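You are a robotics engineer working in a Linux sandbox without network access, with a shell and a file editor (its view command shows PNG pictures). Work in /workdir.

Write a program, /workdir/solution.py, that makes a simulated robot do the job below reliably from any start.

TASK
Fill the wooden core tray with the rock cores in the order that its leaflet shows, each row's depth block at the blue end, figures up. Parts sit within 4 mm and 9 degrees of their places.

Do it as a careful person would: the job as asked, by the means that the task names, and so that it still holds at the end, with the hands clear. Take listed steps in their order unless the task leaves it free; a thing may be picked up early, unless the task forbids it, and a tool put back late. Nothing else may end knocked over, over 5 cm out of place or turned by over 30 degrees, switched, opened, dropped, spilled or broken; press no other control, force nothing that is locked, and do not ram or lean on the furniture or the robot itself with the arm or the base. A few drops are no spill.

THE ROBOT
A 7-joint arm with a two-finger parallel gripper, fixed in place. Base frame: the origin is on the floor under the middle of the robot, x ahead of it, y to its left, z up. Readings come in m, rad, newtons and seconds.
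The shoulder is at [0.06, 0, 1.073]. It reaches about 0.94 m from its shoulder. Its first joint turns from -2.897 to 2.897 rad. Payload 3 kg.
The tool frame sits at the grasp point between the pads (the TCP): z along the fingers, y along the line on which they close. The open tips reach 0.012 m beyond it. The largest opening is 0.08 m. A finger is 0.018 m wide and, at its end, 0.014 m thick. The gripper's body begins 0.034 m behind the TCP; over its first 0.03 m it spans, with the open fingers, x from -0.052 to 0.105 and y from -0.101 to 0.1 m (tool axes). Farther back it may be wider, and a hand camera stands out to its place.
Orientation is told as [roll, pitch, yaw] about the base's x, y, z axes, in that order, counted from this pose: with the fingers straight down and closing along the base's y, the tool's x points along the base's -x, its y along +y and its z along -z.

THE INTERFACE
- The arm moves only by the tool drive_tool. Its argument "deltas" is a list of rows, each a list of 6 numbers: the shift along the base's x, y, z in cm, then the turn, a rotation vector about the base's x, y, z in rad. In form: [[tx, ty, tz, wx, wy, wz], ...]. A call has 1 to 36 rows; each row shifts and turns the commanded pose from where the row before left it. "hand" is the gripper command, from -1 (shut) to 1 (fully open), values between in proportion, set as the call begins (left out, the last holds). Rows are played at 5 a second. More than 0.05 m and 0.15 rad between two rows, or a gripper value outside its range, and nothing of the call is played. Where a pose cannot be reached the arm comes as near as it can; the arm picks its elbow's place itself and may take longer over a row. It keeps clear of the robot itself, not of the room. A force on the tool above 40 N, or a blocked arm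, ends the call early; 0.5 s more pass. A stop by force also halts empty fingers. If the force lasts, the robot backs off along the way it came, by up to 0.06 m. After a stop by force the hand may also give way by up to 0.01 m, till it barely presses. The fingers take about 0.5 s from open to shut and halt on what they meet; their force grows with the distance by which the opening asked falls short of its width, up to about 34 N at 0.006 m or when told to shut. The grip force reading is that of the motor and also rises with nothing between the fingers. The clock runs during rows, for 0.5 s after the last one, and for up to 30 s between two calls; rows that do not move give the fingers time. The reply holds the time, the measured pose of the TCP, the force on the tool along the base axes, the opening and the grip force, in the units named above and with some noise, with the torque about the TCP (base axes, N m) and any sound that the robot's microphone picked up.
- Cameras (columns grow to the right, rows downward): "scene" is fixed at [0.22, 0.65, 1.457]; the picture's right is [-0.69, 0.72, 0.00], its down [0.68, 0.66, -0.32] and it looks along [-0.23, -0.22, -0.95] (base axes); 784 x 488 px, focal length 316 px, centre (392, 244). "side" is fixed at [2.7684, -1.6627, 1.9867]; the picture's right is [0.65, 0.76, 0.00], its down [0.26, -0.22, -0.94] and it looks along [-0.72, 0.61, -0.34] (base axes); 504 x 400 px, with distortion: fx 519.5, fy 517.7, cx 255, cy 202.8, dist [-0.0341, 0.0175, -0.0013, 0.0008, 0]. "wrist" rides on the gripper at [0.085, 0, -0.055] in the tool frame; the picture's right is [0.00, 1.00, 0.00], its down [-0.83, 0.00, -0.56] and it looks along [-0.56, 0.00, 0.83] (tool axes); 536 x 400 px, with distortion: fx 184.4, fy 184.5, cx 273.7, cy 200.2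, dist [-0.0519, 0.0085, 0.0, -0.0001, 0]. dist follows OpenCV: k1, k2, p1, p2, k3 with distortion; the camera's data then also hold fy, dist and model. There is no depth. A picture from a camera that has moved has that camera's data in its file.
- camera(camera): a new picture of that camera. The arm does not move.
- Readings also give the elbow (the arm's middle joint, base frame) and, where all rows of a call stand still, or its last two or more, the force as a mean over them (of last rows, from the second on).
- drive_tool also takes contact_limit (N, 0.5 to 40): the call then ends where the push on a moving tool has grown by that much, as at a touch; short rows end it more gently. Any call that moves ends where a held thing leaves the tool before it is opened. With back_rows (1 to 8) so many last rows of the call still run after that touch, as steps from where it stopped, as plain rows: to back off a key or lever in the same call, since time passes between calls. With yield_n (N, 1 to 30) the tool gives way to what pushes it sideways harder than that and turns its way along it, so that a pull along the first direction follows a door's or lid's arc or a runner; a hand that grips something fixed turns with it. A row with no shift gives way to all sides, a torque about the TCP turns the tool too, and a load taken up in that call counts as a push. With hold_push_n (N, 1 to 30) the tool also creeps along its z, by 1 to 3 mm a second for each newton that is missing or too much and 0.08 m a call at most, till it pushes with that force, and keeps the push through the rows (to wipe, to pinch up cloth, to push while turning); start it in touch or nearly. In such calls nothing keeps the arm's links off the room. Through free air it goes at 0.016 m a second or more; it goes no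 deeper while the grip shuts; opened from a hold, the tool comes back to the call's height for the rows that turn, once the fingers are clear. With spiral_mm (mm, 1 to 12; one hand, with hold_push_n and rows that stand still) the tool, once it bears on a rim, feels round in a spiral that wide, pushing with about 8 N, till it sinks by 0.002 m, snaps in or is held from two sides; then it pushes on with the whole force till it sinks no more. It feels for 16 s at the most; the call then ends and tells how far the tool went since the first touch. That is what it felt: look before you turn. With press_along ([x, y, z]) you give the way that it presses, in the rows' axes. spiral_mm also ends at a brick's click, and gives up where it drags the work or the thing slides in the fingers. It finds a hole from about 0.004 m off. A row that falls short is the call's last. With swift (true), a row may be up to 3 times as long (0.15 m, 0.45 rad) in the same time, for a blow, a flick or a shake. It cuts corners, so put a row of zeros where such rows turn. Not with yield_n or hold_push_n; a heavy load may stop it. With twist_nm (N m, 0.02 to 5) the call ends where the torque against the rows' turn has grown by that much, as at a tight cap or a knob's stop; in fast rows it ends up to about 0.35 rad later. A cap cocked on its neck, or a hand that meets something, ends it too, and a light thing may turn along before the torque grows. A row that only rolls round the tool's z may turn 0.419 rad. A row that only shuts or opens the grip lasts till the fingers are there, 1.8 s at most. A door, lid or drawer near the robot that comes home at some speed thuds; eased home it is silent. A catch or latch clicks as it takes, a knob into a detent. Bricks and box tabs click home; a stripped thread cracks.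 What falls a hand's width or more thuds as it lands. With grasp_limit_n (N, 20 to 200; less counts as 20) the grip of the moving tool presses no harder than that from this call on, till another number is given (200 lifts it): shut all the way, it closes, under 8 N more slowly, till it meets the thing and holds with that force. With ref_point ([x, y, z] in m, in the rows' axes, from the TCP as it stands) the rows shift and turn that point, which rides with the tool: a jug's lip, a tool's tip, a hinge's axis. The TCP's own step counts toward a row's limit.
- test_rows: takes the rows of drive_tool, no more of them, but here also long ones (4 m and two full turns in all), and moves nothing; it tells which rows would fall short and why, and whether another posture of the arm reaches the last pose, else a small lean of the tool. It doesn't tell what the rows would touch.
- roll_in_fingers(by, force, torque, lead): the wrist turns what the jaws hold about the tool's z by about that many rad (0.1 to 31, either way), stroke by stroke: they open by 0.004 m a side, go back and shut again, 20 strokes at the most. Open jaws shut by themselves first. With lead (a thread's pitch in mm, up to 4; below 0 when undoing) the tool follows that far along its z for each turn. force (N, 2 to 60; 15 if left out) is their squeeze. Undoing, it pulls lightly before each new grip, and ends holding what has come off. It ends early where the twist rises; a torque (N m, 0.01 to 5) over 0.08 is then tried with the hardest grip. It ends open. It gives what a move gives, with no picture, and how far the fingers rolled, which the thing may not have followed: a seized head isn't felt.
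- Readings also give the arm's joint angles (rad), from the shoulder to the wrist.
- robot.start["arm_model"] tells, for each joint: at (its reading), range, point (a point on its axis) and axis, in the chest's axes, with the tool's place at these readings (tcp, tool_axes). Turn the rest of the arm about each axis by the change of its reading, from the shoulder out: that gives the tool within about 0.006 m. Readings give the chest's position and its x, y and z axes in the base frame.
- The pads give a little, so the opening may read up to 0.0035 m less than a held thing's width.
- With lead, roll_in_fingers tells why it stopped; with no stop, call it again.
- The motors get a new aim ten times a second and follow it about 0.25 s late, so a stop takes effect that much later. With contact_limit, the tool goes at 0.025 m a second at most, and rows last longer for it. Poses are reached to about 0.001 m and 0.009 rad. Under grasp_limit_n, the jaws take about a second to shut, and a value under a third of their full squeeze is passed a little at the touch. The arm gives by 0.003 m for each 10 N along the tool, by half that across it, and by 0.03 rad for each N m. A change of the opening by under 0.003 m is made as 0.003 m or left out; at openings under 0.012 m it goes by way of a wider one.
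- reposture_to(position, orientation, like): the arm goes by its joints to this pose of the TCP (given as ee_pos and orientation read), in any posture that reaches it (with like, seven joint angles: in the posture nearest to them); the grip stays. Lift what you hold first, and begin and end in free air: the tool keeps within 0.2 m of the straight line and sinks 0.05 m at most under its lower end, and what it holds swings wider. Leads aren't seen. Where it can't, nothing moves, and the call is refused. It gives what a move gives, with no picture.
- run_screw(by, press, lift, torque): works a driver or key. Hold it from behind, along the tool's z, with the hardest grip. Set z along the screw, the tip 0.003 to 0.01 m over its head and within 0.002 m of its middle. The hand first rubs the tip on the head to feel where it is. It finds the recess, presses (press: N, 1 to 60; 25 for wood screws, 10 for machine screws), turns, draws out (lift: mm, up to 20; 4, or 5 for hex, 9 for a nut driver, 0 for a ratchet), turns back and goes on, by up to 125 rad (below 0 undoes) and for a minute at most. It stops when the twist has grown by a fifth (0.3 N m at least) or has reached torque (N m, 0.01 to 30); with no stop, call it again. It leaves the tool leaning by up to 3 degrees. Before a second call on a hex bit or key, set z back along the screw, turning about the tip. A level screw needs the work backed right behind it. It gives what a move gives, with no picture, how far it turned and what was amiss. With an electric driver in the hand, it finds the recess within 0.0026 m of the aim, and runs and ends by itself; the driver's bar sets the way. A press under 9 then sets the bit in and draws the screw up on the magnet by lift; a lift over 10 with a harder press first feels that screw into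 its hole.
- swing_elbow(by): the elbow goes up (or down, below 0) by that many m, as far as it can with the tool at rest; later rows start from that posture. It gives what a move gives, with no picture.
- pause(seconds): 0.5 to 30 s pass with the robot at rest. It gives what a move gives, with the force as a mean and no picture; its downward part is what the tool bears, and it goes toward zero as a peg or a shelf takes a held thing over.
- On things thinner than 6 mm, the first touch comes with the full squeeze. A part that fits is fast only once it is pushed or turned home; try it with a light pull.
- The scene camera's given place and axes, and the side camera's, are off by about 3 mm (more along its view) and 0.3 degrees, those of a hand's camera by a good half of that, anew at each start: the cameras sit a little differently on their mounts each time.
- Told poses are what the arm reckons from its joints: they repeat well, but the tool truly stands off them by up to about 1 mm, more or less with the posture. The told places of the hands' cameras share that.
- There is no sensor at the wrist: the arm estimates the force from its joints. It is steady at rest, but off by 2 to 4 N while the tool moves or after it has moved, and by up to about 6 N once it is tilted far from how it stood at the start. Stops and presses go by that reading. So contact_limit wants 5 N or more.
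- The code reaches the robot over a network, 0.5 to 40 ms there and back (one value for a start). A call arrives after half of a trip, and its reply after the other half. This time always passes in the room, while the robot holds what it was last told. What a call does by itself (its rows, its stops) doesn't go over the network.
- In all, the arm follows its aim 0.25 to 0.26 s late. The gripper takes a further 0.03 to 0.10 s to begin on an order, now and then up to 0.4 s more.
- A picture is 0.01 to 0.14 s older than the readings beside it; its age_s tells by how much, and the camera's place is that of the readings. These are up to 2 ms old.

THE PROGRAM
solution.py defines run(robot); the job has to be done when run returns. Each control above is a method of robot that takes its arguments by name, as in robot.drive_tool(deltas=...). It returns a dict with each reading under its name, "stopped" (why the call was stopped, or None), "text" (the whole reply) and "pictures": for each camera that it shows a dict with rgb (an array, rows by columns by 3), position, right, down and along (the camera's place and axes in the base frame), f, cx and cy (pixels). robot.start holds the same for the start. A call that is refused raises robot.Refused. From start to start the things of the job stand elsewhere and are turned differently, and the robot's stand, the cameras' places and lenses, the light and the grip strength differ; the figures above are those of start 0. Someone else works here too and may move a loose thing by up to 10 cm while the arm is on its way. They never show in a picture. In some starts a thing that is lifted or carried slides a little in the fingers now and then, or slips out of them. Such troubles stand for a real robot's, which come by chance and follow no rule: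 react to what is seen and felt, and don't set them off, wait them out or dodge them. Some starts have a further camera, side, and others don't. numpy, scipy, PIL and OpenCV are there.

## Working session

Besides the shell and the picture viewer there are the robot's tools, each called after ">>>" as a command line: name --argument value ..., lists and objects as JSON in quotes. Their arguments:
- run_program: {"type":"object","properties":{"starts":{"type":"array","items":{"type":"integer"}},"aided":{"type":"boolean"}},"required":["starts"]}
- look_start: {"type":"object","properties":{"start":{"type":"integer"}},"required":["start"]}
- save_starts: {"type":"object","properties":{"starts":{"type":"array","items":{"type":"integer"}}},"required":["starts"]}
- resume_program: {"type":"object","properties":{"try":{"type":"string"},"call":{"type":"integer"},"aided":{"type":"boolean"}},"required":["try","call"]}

Start 0 reads:
clock: 0.0
ee_pos: [-0.0434, 0.4081, 0.9998]
orientation: [0.0, 0.0, 0.002]
ft_force: [0.0, 0.0, 0.0]
wrist_torque: [0.0, 0.0, 0.0]
finger_gap: 0.08
gripper_force: 0.1
joint angles: [1.072, -0.38, 0.745, 2.567, 0.33, 0.887, 1.566]
elbow: [-0.0179, -0.0269, 1.389]
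chest position: [-0.0001, -0.0001, 1.073]
chest axes: [[1.0, 0.0, 0.0], [0.0, 1.0, 0.0], [0.0, 0.0, 1.0]]
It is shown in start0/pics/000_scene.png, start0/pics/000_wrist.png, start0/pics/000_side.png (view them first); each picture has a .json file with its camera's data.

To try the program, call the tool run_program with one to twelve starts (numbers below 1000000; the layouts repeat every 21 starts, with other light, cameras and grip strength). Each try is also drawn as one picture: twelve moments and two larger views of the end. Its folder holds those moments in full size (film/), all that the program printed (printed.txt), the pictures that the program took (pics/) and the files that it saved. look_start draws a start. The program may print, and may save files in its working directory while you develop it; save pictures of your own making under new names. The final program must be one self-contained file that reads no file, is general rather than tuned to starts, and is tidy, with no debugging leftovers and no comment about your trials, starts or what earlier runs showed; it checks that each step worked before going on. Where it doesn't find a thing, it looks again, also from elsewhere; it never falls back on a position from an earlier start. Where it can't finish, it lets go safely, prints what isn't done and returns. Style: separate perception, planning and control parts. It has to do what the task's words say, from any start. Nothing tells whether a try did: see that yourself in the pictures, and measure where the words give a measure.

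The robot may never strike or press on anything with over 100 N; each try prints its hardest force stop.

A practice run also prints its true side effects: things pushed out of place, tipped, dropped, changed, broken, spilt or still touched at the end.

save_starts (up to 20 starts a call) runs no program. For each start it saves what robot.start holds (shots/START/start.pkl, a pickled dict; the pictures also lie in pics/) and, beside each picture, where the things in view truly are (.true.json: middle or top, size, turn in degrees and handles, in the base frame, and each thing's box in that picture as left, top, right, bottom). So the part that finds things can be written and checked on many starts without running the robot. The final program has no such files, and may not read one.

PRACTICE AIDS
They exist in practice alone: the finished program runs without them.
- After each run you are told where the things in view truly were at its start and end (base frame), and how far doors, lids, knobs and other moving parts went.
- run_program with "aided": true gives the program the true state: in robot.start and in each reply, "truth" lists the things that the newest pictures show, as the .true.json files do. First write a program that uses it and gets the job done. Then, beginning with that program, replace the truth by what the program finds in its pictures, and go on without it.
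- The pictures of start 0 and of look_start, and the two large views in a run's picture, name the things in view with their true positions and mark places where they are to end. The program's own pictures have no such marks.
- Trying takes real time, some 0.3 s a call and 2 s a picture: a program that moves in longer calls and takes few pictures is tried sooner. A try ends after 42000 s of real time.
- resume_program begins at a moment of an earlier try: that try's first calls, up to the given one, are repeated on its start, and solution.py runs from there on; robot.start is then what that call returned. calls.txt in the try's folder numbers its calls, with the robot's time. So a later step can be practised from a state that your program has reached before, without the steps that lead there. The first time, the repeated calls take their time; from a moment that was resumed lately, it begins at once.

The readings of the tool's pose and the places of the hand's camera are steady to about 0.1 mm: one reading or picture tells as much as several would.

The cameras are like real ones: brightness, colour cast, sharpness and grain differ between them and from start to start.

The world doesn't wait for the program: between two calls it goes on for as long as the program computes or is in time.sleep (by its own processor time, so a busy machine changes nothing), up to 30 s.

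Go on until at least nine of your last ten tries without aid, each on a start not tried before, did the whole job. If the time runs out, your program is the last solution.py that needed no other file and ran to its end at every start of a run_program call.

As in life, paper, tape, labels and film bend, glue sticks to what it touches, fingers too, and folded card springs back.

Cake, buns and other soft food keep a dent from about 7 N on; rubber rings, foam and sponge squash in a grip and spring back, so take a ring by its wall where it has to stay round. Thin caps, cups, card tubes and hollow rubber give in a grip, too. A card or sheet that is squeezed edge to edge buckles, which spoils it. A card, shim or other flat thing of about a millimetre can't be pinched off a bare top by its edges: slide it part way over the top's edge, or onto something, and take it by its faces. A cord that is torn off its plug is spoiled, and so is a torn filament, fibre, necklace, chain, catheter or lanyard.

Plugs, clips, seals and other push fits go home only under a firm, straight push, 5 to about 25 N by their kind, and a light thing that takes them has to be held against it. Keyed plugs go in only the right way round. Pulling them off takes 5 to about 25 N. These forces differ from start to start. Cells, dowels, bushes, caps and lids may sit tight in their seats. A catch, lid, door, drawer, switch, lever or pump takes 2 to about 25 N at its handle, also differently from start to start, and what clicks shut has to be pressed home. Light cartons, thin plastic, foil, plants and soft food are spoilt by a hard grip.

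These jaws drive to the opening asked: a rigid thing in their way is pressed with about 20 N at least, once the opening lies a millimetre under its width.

```bash
cd /workdir && ls -laR . | head -50 && cat start0/pics/*.json
```

```text
.:
total 16
drwxr-xr-x  4 agent agent 4096 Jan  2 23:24 .
drwxr-xr-x 22 root  root  4096 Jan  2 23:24 ..
drwxr-xr-x  2 agent agent 4096 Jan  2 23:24 pics
drwxr-xr-x  3 agent agent 4096 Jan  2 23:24 start0

./pics:
total 8
drwxr-xr-x 2 agent agent 4096 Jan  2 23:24 .
drwxr-xr-x 4 agent agent 4096 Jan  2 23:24 ..

./start0:
total 12
drwxr-xr-x 3 agent agent 4096 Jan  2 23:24 .
drwxr-xr-x 4 agent agent 4096 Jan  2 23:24 ..
drwxr-xr-x 2 agent agent 4096 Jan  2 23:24 pics

./start0/pics:
total 1172
drwxr-xr-x 2 agent agent   4096 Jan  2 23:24 .
drwxr-xr-x 3 agent agent   4096 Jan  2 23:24 ..
-rw-r--r-- 1 agent agent    190 Jan  1  1970 000_scene.json
-rw-r--r-- 1 agent agent 567124 Jan  1  1970 000_scene.png
-rw-r--r-- 1 agent agent    277 Jan  1  1970 000_side.json
-rw-r--r-- 1 agent agent 269152 Jan  1  1970 000_side.png
-rw-r--r-- 1 agent agent    273 Jan  1  1970 000_wrist.json
-rw-r--r-- 1 agent agent 338746 Jan  1  1970 000_wrist.png
{"position": [0.22, 0.65, 1.457], "right": [-0.6939, 0.72, 0.0], "down": [0.6831, 0.6584, -0.316], "along": [-0.2275, -0.2193, -0.9488], "f": 315.5, "cx": 392.0, "cy": 244.0, "age_s": 0.097}{"position": [2.7684, -1.6627, 1.9867], "right": [0.6485, 0.7613, 0.0], "down": [0.2553, -0.2175, -0.9421], "along": [-0.7172, 0.6109, -0.3354], "f": 519.5, "cx": 255.0, "cy": 202.8, "fy": 517.7, "dist": [-0.0341, 0.0175, -0.0013, 0.0008, 0], "model": "radial", "age_s": 0.094}{"position": [-0.1279, 0.4089, 1.0555], "right": [-0.0025, 1.0, -0.0007], "down": [0.8268, 0.0025, 0.5625], "along": [0.5625, 0.0009, -0.8268], "f":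 184.4, "cx": 273.7, "cy": 200.2, "fy": 184.5, "dist": [-0.0519, 0.0085, 0.0, -0.0001, 0], "model": "radial", "age_s": 0.073}
```

View /workdir/start0/pics/000_scene.png

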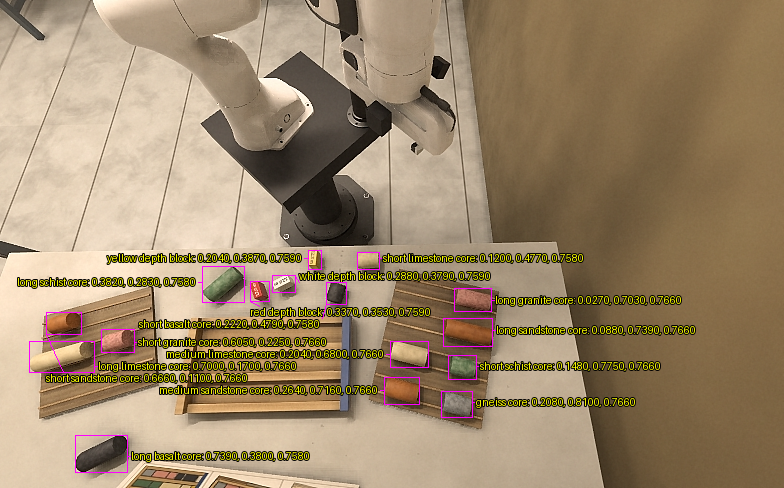

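View /workdir/start0/pics/000_wrist.png

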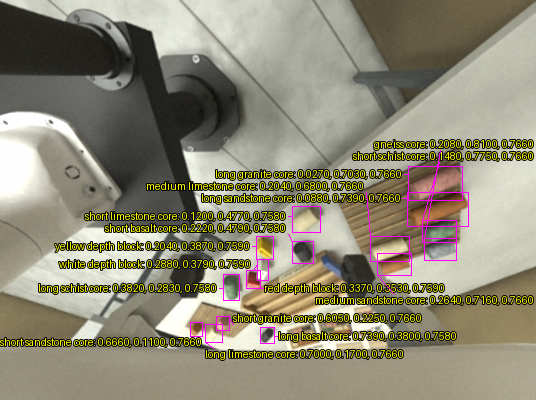

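View /workdir/start0/pics/000_side.png

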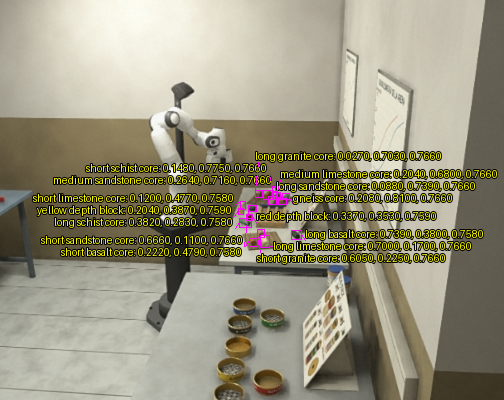

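>>> save_starts --starts '[0,1,2,3,4,5,6,7,8,9]'

```text
shots/0: start.pkl, pics/000_scene.true.json, pics/000_wrist.true.json, pics/000_side.true.json
shots/1: start.pkl, pics/000_scene.true.json, pics/000_wrist.true.json, pics/000_side.true.json
shots/2: start.pkl, pics/000_scene.true.json, pics/000_wrist.true.json
shots/3: start.pkl, pics/000_scene.true.json, pics/000_wrist.true.json, pics/000_side.true.json
shots/4: start.pkl, pics/000_scene.true.json, pics/000_wrist.true.json
shots/5: start.pkl, pics/000_scene.true.json, pics/000_wrist.true.json
shots/6: start.pkl, pics/000_scene.true.json, pics/000_wrist.true.json, pics/000_side.true.json
shots/7: start.pkl, pics/000_scene.true.json, pics/000_wrist.true.json
shots/8: start.pkl, pics/000_scene.true.json, pics/000_wrist.true.json
shots/9: start.pkl, pics/000_scene.true.json, pics/000_wrist.true.json, pics/000_side.true.json
```

```bash
cd /workdir && nproc && free -g && python3 -c "import cv2,numpy,scipy,sys;print(cv2.__version__,numpy.__version__,scipy.__version__,sys.version)"; pip list 2>/dev/null
```

```text
2
               total        used        free      shared  buff/cache   available
Mem:               3           0           3           0           0           3
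Swap:              0           0           0
4.12.0 2.3.5 1.16.1 3.13.15 (main, Aug  5 2026, 12:25:43) [GCC 15.3.0]
```

>>> save_starts --starts '[10,11,12,13,14,15,16,17,18,19,20]'

```text
shots/10: start.pkl, pics/000_scene.true.json, pics/000_wrist.true.json, pics/000_side.true.json
shots/11: start.pkl, pics/000_scene.true.json, pics/000_wrist.true.json
shots/12: start.pkl, pics/000_scene.true.json, pics/000_wrist.true.json
shots/13: start.pkl, pics/000_scene.true.json, pics/000_wrist.true.json, pics/000_side.true.json
shots/14: start.pkl, pics/000_scene.true.json, pics/000_wrist.true.json
shots/15: start.pkl, pics/000_scene.true.json, pics/000_wrist.true.json
shots/16: start.pkl, pics/000_scene.true.json, pics/000_wrist.true.json, pics/000_side.true.json
shots/17: start.pkl, pics/000_scene.true.json, pics/000_wrist.true.json
shots/18: start.pkl, pics/000_scene.true.json, pics/000_wrist.true.json
shots/19: start.pkl, pics/000_scene.true.json, pics/000_wrist.true.json, pics/000_side.true.json
shots/20: start.pkl, pics/000_scene.true.json, pics/000_wrist.true.json, pics/000_side.true.json
```

```bash
cd /workdir && ls -R shots/0 && cat shots/0/pics/000_scene.true.json && python3 -c "
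import pickle
d=pickle.load(open('shots/0/start.pkl','rb'))
for k,v in d.items():
    if k=='pictures':
        for c,p in v.items(): print(c,{a:(b.shape if a=='rgb' else b) for a,b in p.items()})
    else: print(k,repr(v))
"
```

```text
shots/0:
pics
start.pkl

shots/0/pics:
000_scene.json
000_scene.png
000_scene.true.json
000_side.json
000_side.png
000_side.true.json
000_wrist.json
000_wrist.png
000_wrist.true.json
{"time_s": 0.0, "things": [{"name": "red depth block", "centre": [0.337, 0.353, 0.759], "size": [0.036, 0.018, 0.038], "yaw": -112.0, "tilt": 0, "foot_top_z": [0.74, 0.778], "box": [250, 281, 269, 301]}, {"name": "long sandstone core", "centre": [0.088, 0.739, 0.766], "size": [0.095, 0.036, 0.036], "yaw": -59.0, "tilt": 0, "foot_top_z": [0.748, 0.784], "box": [443, 318, 492, 346]}, {"name": "short sandstone core", "centre": [0.666, 0.11, 0.766], "size": [0.04, 0.036, 0.036], "yaw": -30.0, "tilt": 0, "foot_top_z": [0.748, 0.784], "box": [46, 312, 81, 334]}, {"name": "medium sandstone core", "centre": [0.264, 0.716, 0.766], "size": [0.065, 0.036, 0.036], "yaw": -59.0, "tilt": 0, "foot_top_z": [0.748, 0.784], "box": [384, 377, 419, 404]}, {"name": "medium limestone core", "centre": [0.204, 0.68, 0.766], "size": [0.072, 0.036, 0.036], "yaw": -59.0, "tilt": 0, "foot_top_z": [0.748, 0.784], "box": [390, 341, 428, 367]}, {"name": "yellow depth block", "centre": [0.204, 0.387, 0.759], "size": [0.036, 0.018, 0.038], "yaw": 42.0, "tilt": 0, "foot_top_z": [0.74, 0.778], "box": [308, 250, 321, 269]}, {"name": "short limestone core", "centre": [0.12, 0.477, 0.758], "size": [0.048, 0.036, 0.036], "yaw": 137.0, "tilt": 0, "foot_top_z": [0.74, 0.776], "box": [357, 252, 379, 269]}, {"name": "long limestone core", "centre": [0.7, 0.17, 0.766], "size": [0.096, 0.036, 0.036],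 "yaw": -30.0, "tilt": 0, "foot_top_z": [0.748, 0.784], "box": [29, 341, 94, 372]}, {"name": "short schist core", "centre": [0.148, 0.775, 0.766], "size": [0.048, 0.036, 0.036], "yaw": -59.0, "tilt": 0, "foot_top_z": [0.748, 0.784], "box": [448, 355, 476, 379]}, {"name": "long schist core", "centre": [0.382, 0.283, 0.758], "size": [0.08, 0.036, 0.036], "yaw": -1.0, "tilt": 0, "foot_top_z": [0.74, 0.776], "box": [202, 266, 244, 302]}, {"name": "white depth block", "centre": [0.288, 0.379, 0.759], "size": [0.036, 0.018, 0.038], "yaw": -18.0, "tilt": 0, "foot_top_z": [0.74, 0.778], "box": [272, 275, 295, 292]}, {"name": "long basalt core", "centre": [0.739, 0.38, 0.758], "size": [0.068, 0.036, 0.036], "yaw": 159.0, "tilt": 86, "foot_top_z": [0.739, 0.778], "box": [75, 435, 127, 472]}, {"name": "short basalt core", "centre": [0.222, 0.479, 0.758], "size": [0.04, 0.036, 0.036], "yaw": -150.0, "tilt": 0, "foot_top_z": [0.74, 0.776], "box": [326, 282, 346, 304]}, {"name": "short granite core", "centre": [0.605, 0.225, 0.766], "size": [0.04, 0.036, 0.036], "yaw": -30.0, "tilt": 0, "foot_top_z": [0.748, 0.784], "box": [101, 329, 134, 352]}, {"name": "long granite core", "centre": [0.027, 0.703, 0.766], "size": [0.072, 0.036, 0.036], "yaw": -59.0, "tilt": 0, "foot_top_z": [0.748, 0.784], "box": [454, 288, 491, 311]}, {"name": "gneiss core", "centre": [0.208, 0.81, 0.766], "size": [0.052, 0.036, 0.036], "yaw": -59.0, "tilt": 0, "foot_top_z": [0.748, 0.784], "box": [441, 391, 472, 417]}]}stopped None
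text 'clock: 0.0\nee_pos: [-0.0434, 0.4081, 0.9998]\norientation: [0.0, 0.0, 0.002]\nft_force: [0.0, 0.0, 0.0]\nwrist_torque: [0.0, 0.0, 0.0]\nfinger_gap: 0.08\ngripper_force: 0.1\njoint angles: [1.072, -0.38, 0.745, 2.567, 0.33, 0.887, 1.566]\nelbow: [-0.0179, -0.0269, 1.389]\nchest position: [-0.0001, -0.0001, 1.073]\nchest axes: [[1.0, 0.0, 0.0], [0.0, 1.0, 0.0], [0.0, 0.0, 1.0]]'
clock 0.0
ee_pos [-0.0434, 0.4081, 0.9998]
orientation [0.0, 0.0, 0.002]
ft_force [0.0, 0.0, 0.0]
wrist_torque [0.0, 0.0, 0.0]
finger_gap 0.08
gripper_force 0.1
joint angles [1.072, -0.38, 0.745, 2.567, 0.33, 0.887, 1.566]
elbow [-0.0179, -0.0269, 1.389]
chest position [-0.0001, -0.0001, 1.073]
chest axes [[1.0, 0.0, 0.0], [0.0, 1.0, 0.0], [0.0, 0.0, 1.0]]
scene {'position': array([0.22 , 0.65 , 1.457]), 'right': array([-0.6939,  0.72  ,  0.    ]), 'down': array([ 0.6831,  0.6584, -0.316 ]), 'along': array([-0.2275, -0.2193, -0.9488]), 'f': 315.5, 'cx': 392.0, 'cy': 244.0, 'age_s': 0.097, 'rgb': (488, 784, 3)}
wrist {'position': array([-0.1279,  0.4089,  1.0555]), 'right': array([-2.5e-03,  1.0e+00, -7.0e-04]), 'down': array([0.8268, 0.0025, 0.5625]), 'along': array([ 0.5625,  0.0009, -0.8268]), 'f': 184.4, 'cx': 273.7, 'cy': 200.2, 'fy': 184.5, 'dist': array([-0.0519,  0.0085,  0.    , -0.0001,  0.    ]), 'model': 'radial', 'age_s': 0.073, 'rgb': (400, 536, 3)}
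side {'position': array([ 2.7684, -1.6627,  1.9867]), 'right': array([0.6485, 0.7613, 0.    ]), 'down': array([ 0.2553, -0.2175, -0.9421]), 'along': array([-0.7172,  0.6109, -0.3354]), 'f': 519.5, 'cx': 255.0, 'cy': 202.8, 'fy': 517.7, 'dist': array([-0.0341,  0.0175, -0.0013,  0.0008,  0.    ]), 'model': 'radial', 'age_s': 0.094, 'rgb': (400, 504, 3)}
arm_model {'at': [1.07216, -0.38083, 0.74543, 2.56773, 0.33074, 0.88733, 1.56556], 'range': [[-2.86234, 2.86234], [-1.72788, 1.72788], [-2.86234, 2.86234], [0.10472, 3.03687], [-2.86234, 2.86234], [-0.57596, 3.12414], [-3.64774, 2.07694]], 'point': [[0.06, 0.0, 0.0], [0.06, 0.0, 0.0], [0.0038, -0.1032, 0.2934], [-0.0184, -0.027, 0.3159], [-0.0438, 0.3202, 0.1339], [-0.0438, 0.3202, 0.1339], [-0.0435, 0.4082, 0.0269]], 'axis': [[0.0, 0.0, 1.0], [-0.8782, 0.4783, 0.0], [-0.1778, -0.3264, 0.9283], [-0.9465, -0.2015, -0.2521], [0.0031, 0.7755, -0.6314], [-1.0, 0.0037, -0.0003], [0.0003, 0.0001, -1.0]], 'slides': [False, False, False, False, False, False, False], 'tcp': [-0.0435, 0.4082, -0.0731], 'tool_axes': [[-1.0, -0.0016, -0.0003], [-0.0016, 1.0, 0.0001], [0.0003, 0.0001, -1.0]]}
```

>>> look_start --start 1

```text
clock: 0.0
ee_pos: [0.3475, 0.3388, 1.09]
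orientation: [0.0, 0.0, 0.0]
ft_force: [0.0, 0.0, 0.0]
wrist_torque: [0.0, 0.0, 0.0]
finger_gap: 0.08
gripper_force: 0.0
joint angles: [0.862, -0.326, 0.003, 2.37, 0.002, 1.096, 0.866]
elbow: [0.0451, -0.017, 1.3991]
chest position: [-0.0, 0.0001, 1.0731]
chest axes: [[1.0, 0.0, 0.0], [0.0, 1.0, 0.0], [0.0, 0.0, 1.0]]
pictures: runs/003_start1/pics/000_scene.png, runs/003_start1/pics/000_wrist.png, runs/003_start1/pics/000_side.png
```

```bash
cd /workdir && mkdir -p dev && python3 -c "
import pickle,cv2,numpy as np
for nm,rng in (('a',range(0,6)),('b',range(6,12)),('c',range(12,18)),('d',range(18,21))):
    ims=[]
    for s in rng:
        d=pickle.load(open(f'shots/{s}/start.pkl','rb'))
        p=d['pictures']['scene']; w=d['pictures']['wrist']
        print(s,d['ee_pos'],d['orientation'],d['chest position'],p['position'],p['along'],p['f'],p['rgb'].shape,w['f'],w['rgb'].shape, w.get('dist'), p.get('dist'))
        im=cv2.resize(p['rgb'][:,:,::-1],(784,488)).copy()
        cv2.putText(im,str(s),(10,30),0,1,(0,0,255),2)
        ims.append(im)
    while len(ims)<6: ims.append(ims[0]*0)
    cv2.imwrite(f'dev/m_{nm}.png',np.vstack([np.hstack(ims[i:i+2]) for i in (0,2,4)]))
"
```

```text
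0 [-0.0434, 0.4081, 0.9998] [0.0, 0.0, 0.002] [-0.0001, -0.0001, 1.073] [0.22  0.65  1.457] [-0.2275 -0.2193 -0.9488] 315.5 (488, 784, 3) 184.4 (400, 536, 3) [-0.0519  0.0085  0.     -0.0001  0.    ] None
1 [0.3475, 0.3388, 1.09] [0.0, 0.0, 0.0] [-0.0, 0.0001, 1.0731] [0.05  0.5   1.297] [ 0.3416  0.1957 -0.9193] 261.7 (488, 784, 3) 184.4 (400, 536, 3) [-0.0519  0.0085  0.     -0.0001  0.    ] None
2 [0.3915, 0.1768, 1.0111] [0.0, 0.0, -0.002] [-0.0, -0.0001, 1.073] [0.05  0.65  1.457] [ 0.3795 -0.1792 -0.9077] 302.7 (488, 784, 3) 184.4 (400, 536, 3) [-0.0519  0.0085  0.     -0.0001  0.    ] None
3 [0.4937, 0.0148, 0.9987] [0.0, 0.002, 0.002] [0.0002, -0.0001, 1.0731] [0.05  0.5   1.457] [ 0.0754 -0.6045 -0.7931] 311.9 (488, 784, 3) 184.4 (400, 536, 3) [-0.0519  0.0085  0.     -0.0001  0.    ] None
4 [0.1829, 0.4137, 1.043] [0.0, 0.0, 0.0] [0.0001, 0.0001, 1.073] [0.22  0.5   1.457] [ 0.3005 -0.0448 -0.9527] 372.8 (488, 784, 3) 184.4 (400, 536, 3) [-0.0519  0.0085  0.     -0.0001  0.    ] None
5 [0.5045, 0.2156, 1.0401] [0.0, 0.0, 0.0] [0.0002, 0.0001, 1.0728] [ 0.05  -0.5    1.456] [ 0.1448  0.4896 -0.8599] 261.7 (488, 784, 3) 184.4 (400, 536, 3) [-0.0519  0.0085  0.     -0.0001  0.    ] None
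6 [0.4628, 0.2026, 0.9991] [-0.002, 0.0, 0.002] [-0.0001, -0.0001, 1.0729] [0.4   0.65  1.297] [-0.1793 -0.3477 -0.9203] 261.7 (488, 784, 3) 184.4 (400, 536, 3) [-0.0519  0.0085  0.     -0.0001  0.    ] None
7 [0.4051, 0.2669, 1.0228] [0.0, 0.0, 0.0] [-0.0001, 0.0001, 1.0729] [ 0.4   -0.65   1.457] [ 0.5441  0.5315 -0.6492] 349.4 (488, 784, 3) 184.4 (400, 536, 3) [-0.0519  0.0085  0.     -0.0001  0.    ] None
8 [0.5284, 0.091, 0.9986] [0.0, 0.0, 0.002] [-0.0001, 0.0001, 1.0731] [0.22  0.65  1.457] [ 0.2971 -0.2359 -0.9253] 288.2 (488, 784, 3) 184.4 (400, 536, 3) [-0.0519  0.0085  0.     -0.0001  0.    ] None
9 [0.4947, -0.1268, 1.0436] [0.0, 0.0, 0.002] [0.0001, 0.0001, 1.073] [0.4   0.5   1.456] [-0.3299 -0.2995 -0.8953] 261.7 (488, 784, 3) 184.4 (400, 536, 3) [-0.0519  0.0085  0.     -0.0001  0.    ] None
10 [0.4883, -0.174, 1.0104] [0.002, 0.0, 0.0] [-0.0001, -0.0, 1.073] [0.4   0.65  1.296] [ 0.4216 -0.4864 -0.7653] 301.3 (488, 784, 3) 184.4 (400, 536, 3) [-0.0519  0.0085  0.     -0.0001  0.    ] None
11 [0.2271, 0.4602, 1.036] [0.0, 0.0, 0.002] [0.0002, -0.0001, 1.073] [ 0.4    -0.5     1.4559] [ 0.054  0.697 -0.715] 389.6 (488, 784, 3) 184.4 (400, 536, 3) [-0.0519  0.0085  0.     -0.0001  0.    ] None
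12 [0.5436, -0.117, 1.0571] [0.0, 0.002, 0.0] [0.0001, 0.0, 1.0731] [0.22  0.5   1.457] [-0.0739 -0.5471 -0.8338] 381.2 (488, 784, 3) 184.4 (400, 536, 3) [-0.0519  0.0085  0.     -0.0001  0.    ] None
13 [0.19, 0.4993, 1.0532] [0.0, 0.0, 0.0] [0.0001, 0.0001, 1.073] [0.4   0.5   1.297] [-0.2819 -0.2492 -0.9265] 367.1 (488, 784, 3) 184.4 (400, 536, 3) [-0.0519  0.0085  0.     -0.0001  0.    ] None
14 [0.1925, -0.4389, 1.0746] [0.0, 0.0, 0.0] [0.0, -0.0001, 1.0731] [ 0.4   -0.5    1.457] [-0.3637  0.3458 -0.8649] 283.5 (488, 784, 3) 184.4 (400, 536, 3) [-0.0519  0.0085  0.     -0.0001  0.    ] None
15 [0.1655, 0.4071, 1.0857] [0.0, 0.002, 0.0] [-0.0, -0.0001, 1.073] [0.4   0.5   1.297] [-0.0789 -0.217  -0.973 ] 261.7 (488, 784, 3) 184.4 (400, 536, 3) [-0.0519  0.0085  0.     -0.0001  0.    ] None
16 [0.2353, 0.4823, 1.0732] [0.0, 0.0, 0.0] [0.0001, 0.0002, 1.0731] [0.4   0.65  1.297] [-0.1603 -0.2504 -0.9548] 261.7 (488, 784, 3) 184.4 (400, 536, 3) [-0.0519  0.0085  0.     -0.0001  0.    ] None
17 [0.3832, 0.408, 0.9898] [0.0, 0.0, 0.0] [-0.0002, 0.0, 1.0731] [ 0.4   -0.5    1.457] [ 0.2708  0.6805 -0.6808] 295.2 (488, 784, 3) 184.4 (400, 536, 3) [-0.0519  0.0085  0.     -0.0001  0.    ] None
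18 [0.4135, -0.0931, 1.0766] [0.0, 0.0, -0.002] [0.0001, 0.0001, 1.0731] [0.05  0.5   1.456] [ 0.3187 -0.6927 -0.6469] 291.8 (488, 784, 3) 184.4 (400, 536, 3) [-0.0519  0.0085  0.     -0.0001  0.    ] None
19 [0.3945, 0.1178, 0.99] [0.0, 0.0, 0.002] [-0.0003, 0.0003, 1.0729] [ 0.4   -0.65   1.457] [-0.2262  0.648  -0.7273] 373.4 (488, 784, 3) 184.4 (400, 536, 3) [-0.0519  0.0085  0.     -0.0001  0.    ] None
20 [0.1333, 0.5017, 1.0345] [0.0, 0.0, 0.0] [-0.0001, -0.0001, 1.0731] [0.4    0.65   1.4559] [-0.2868 -0.1576 -0.9449] 322.4 (488, 784, 3) 184.4 (400, 536, 3) [-0.0519  0.0085  0.     -0.0001  0.    ] None
```

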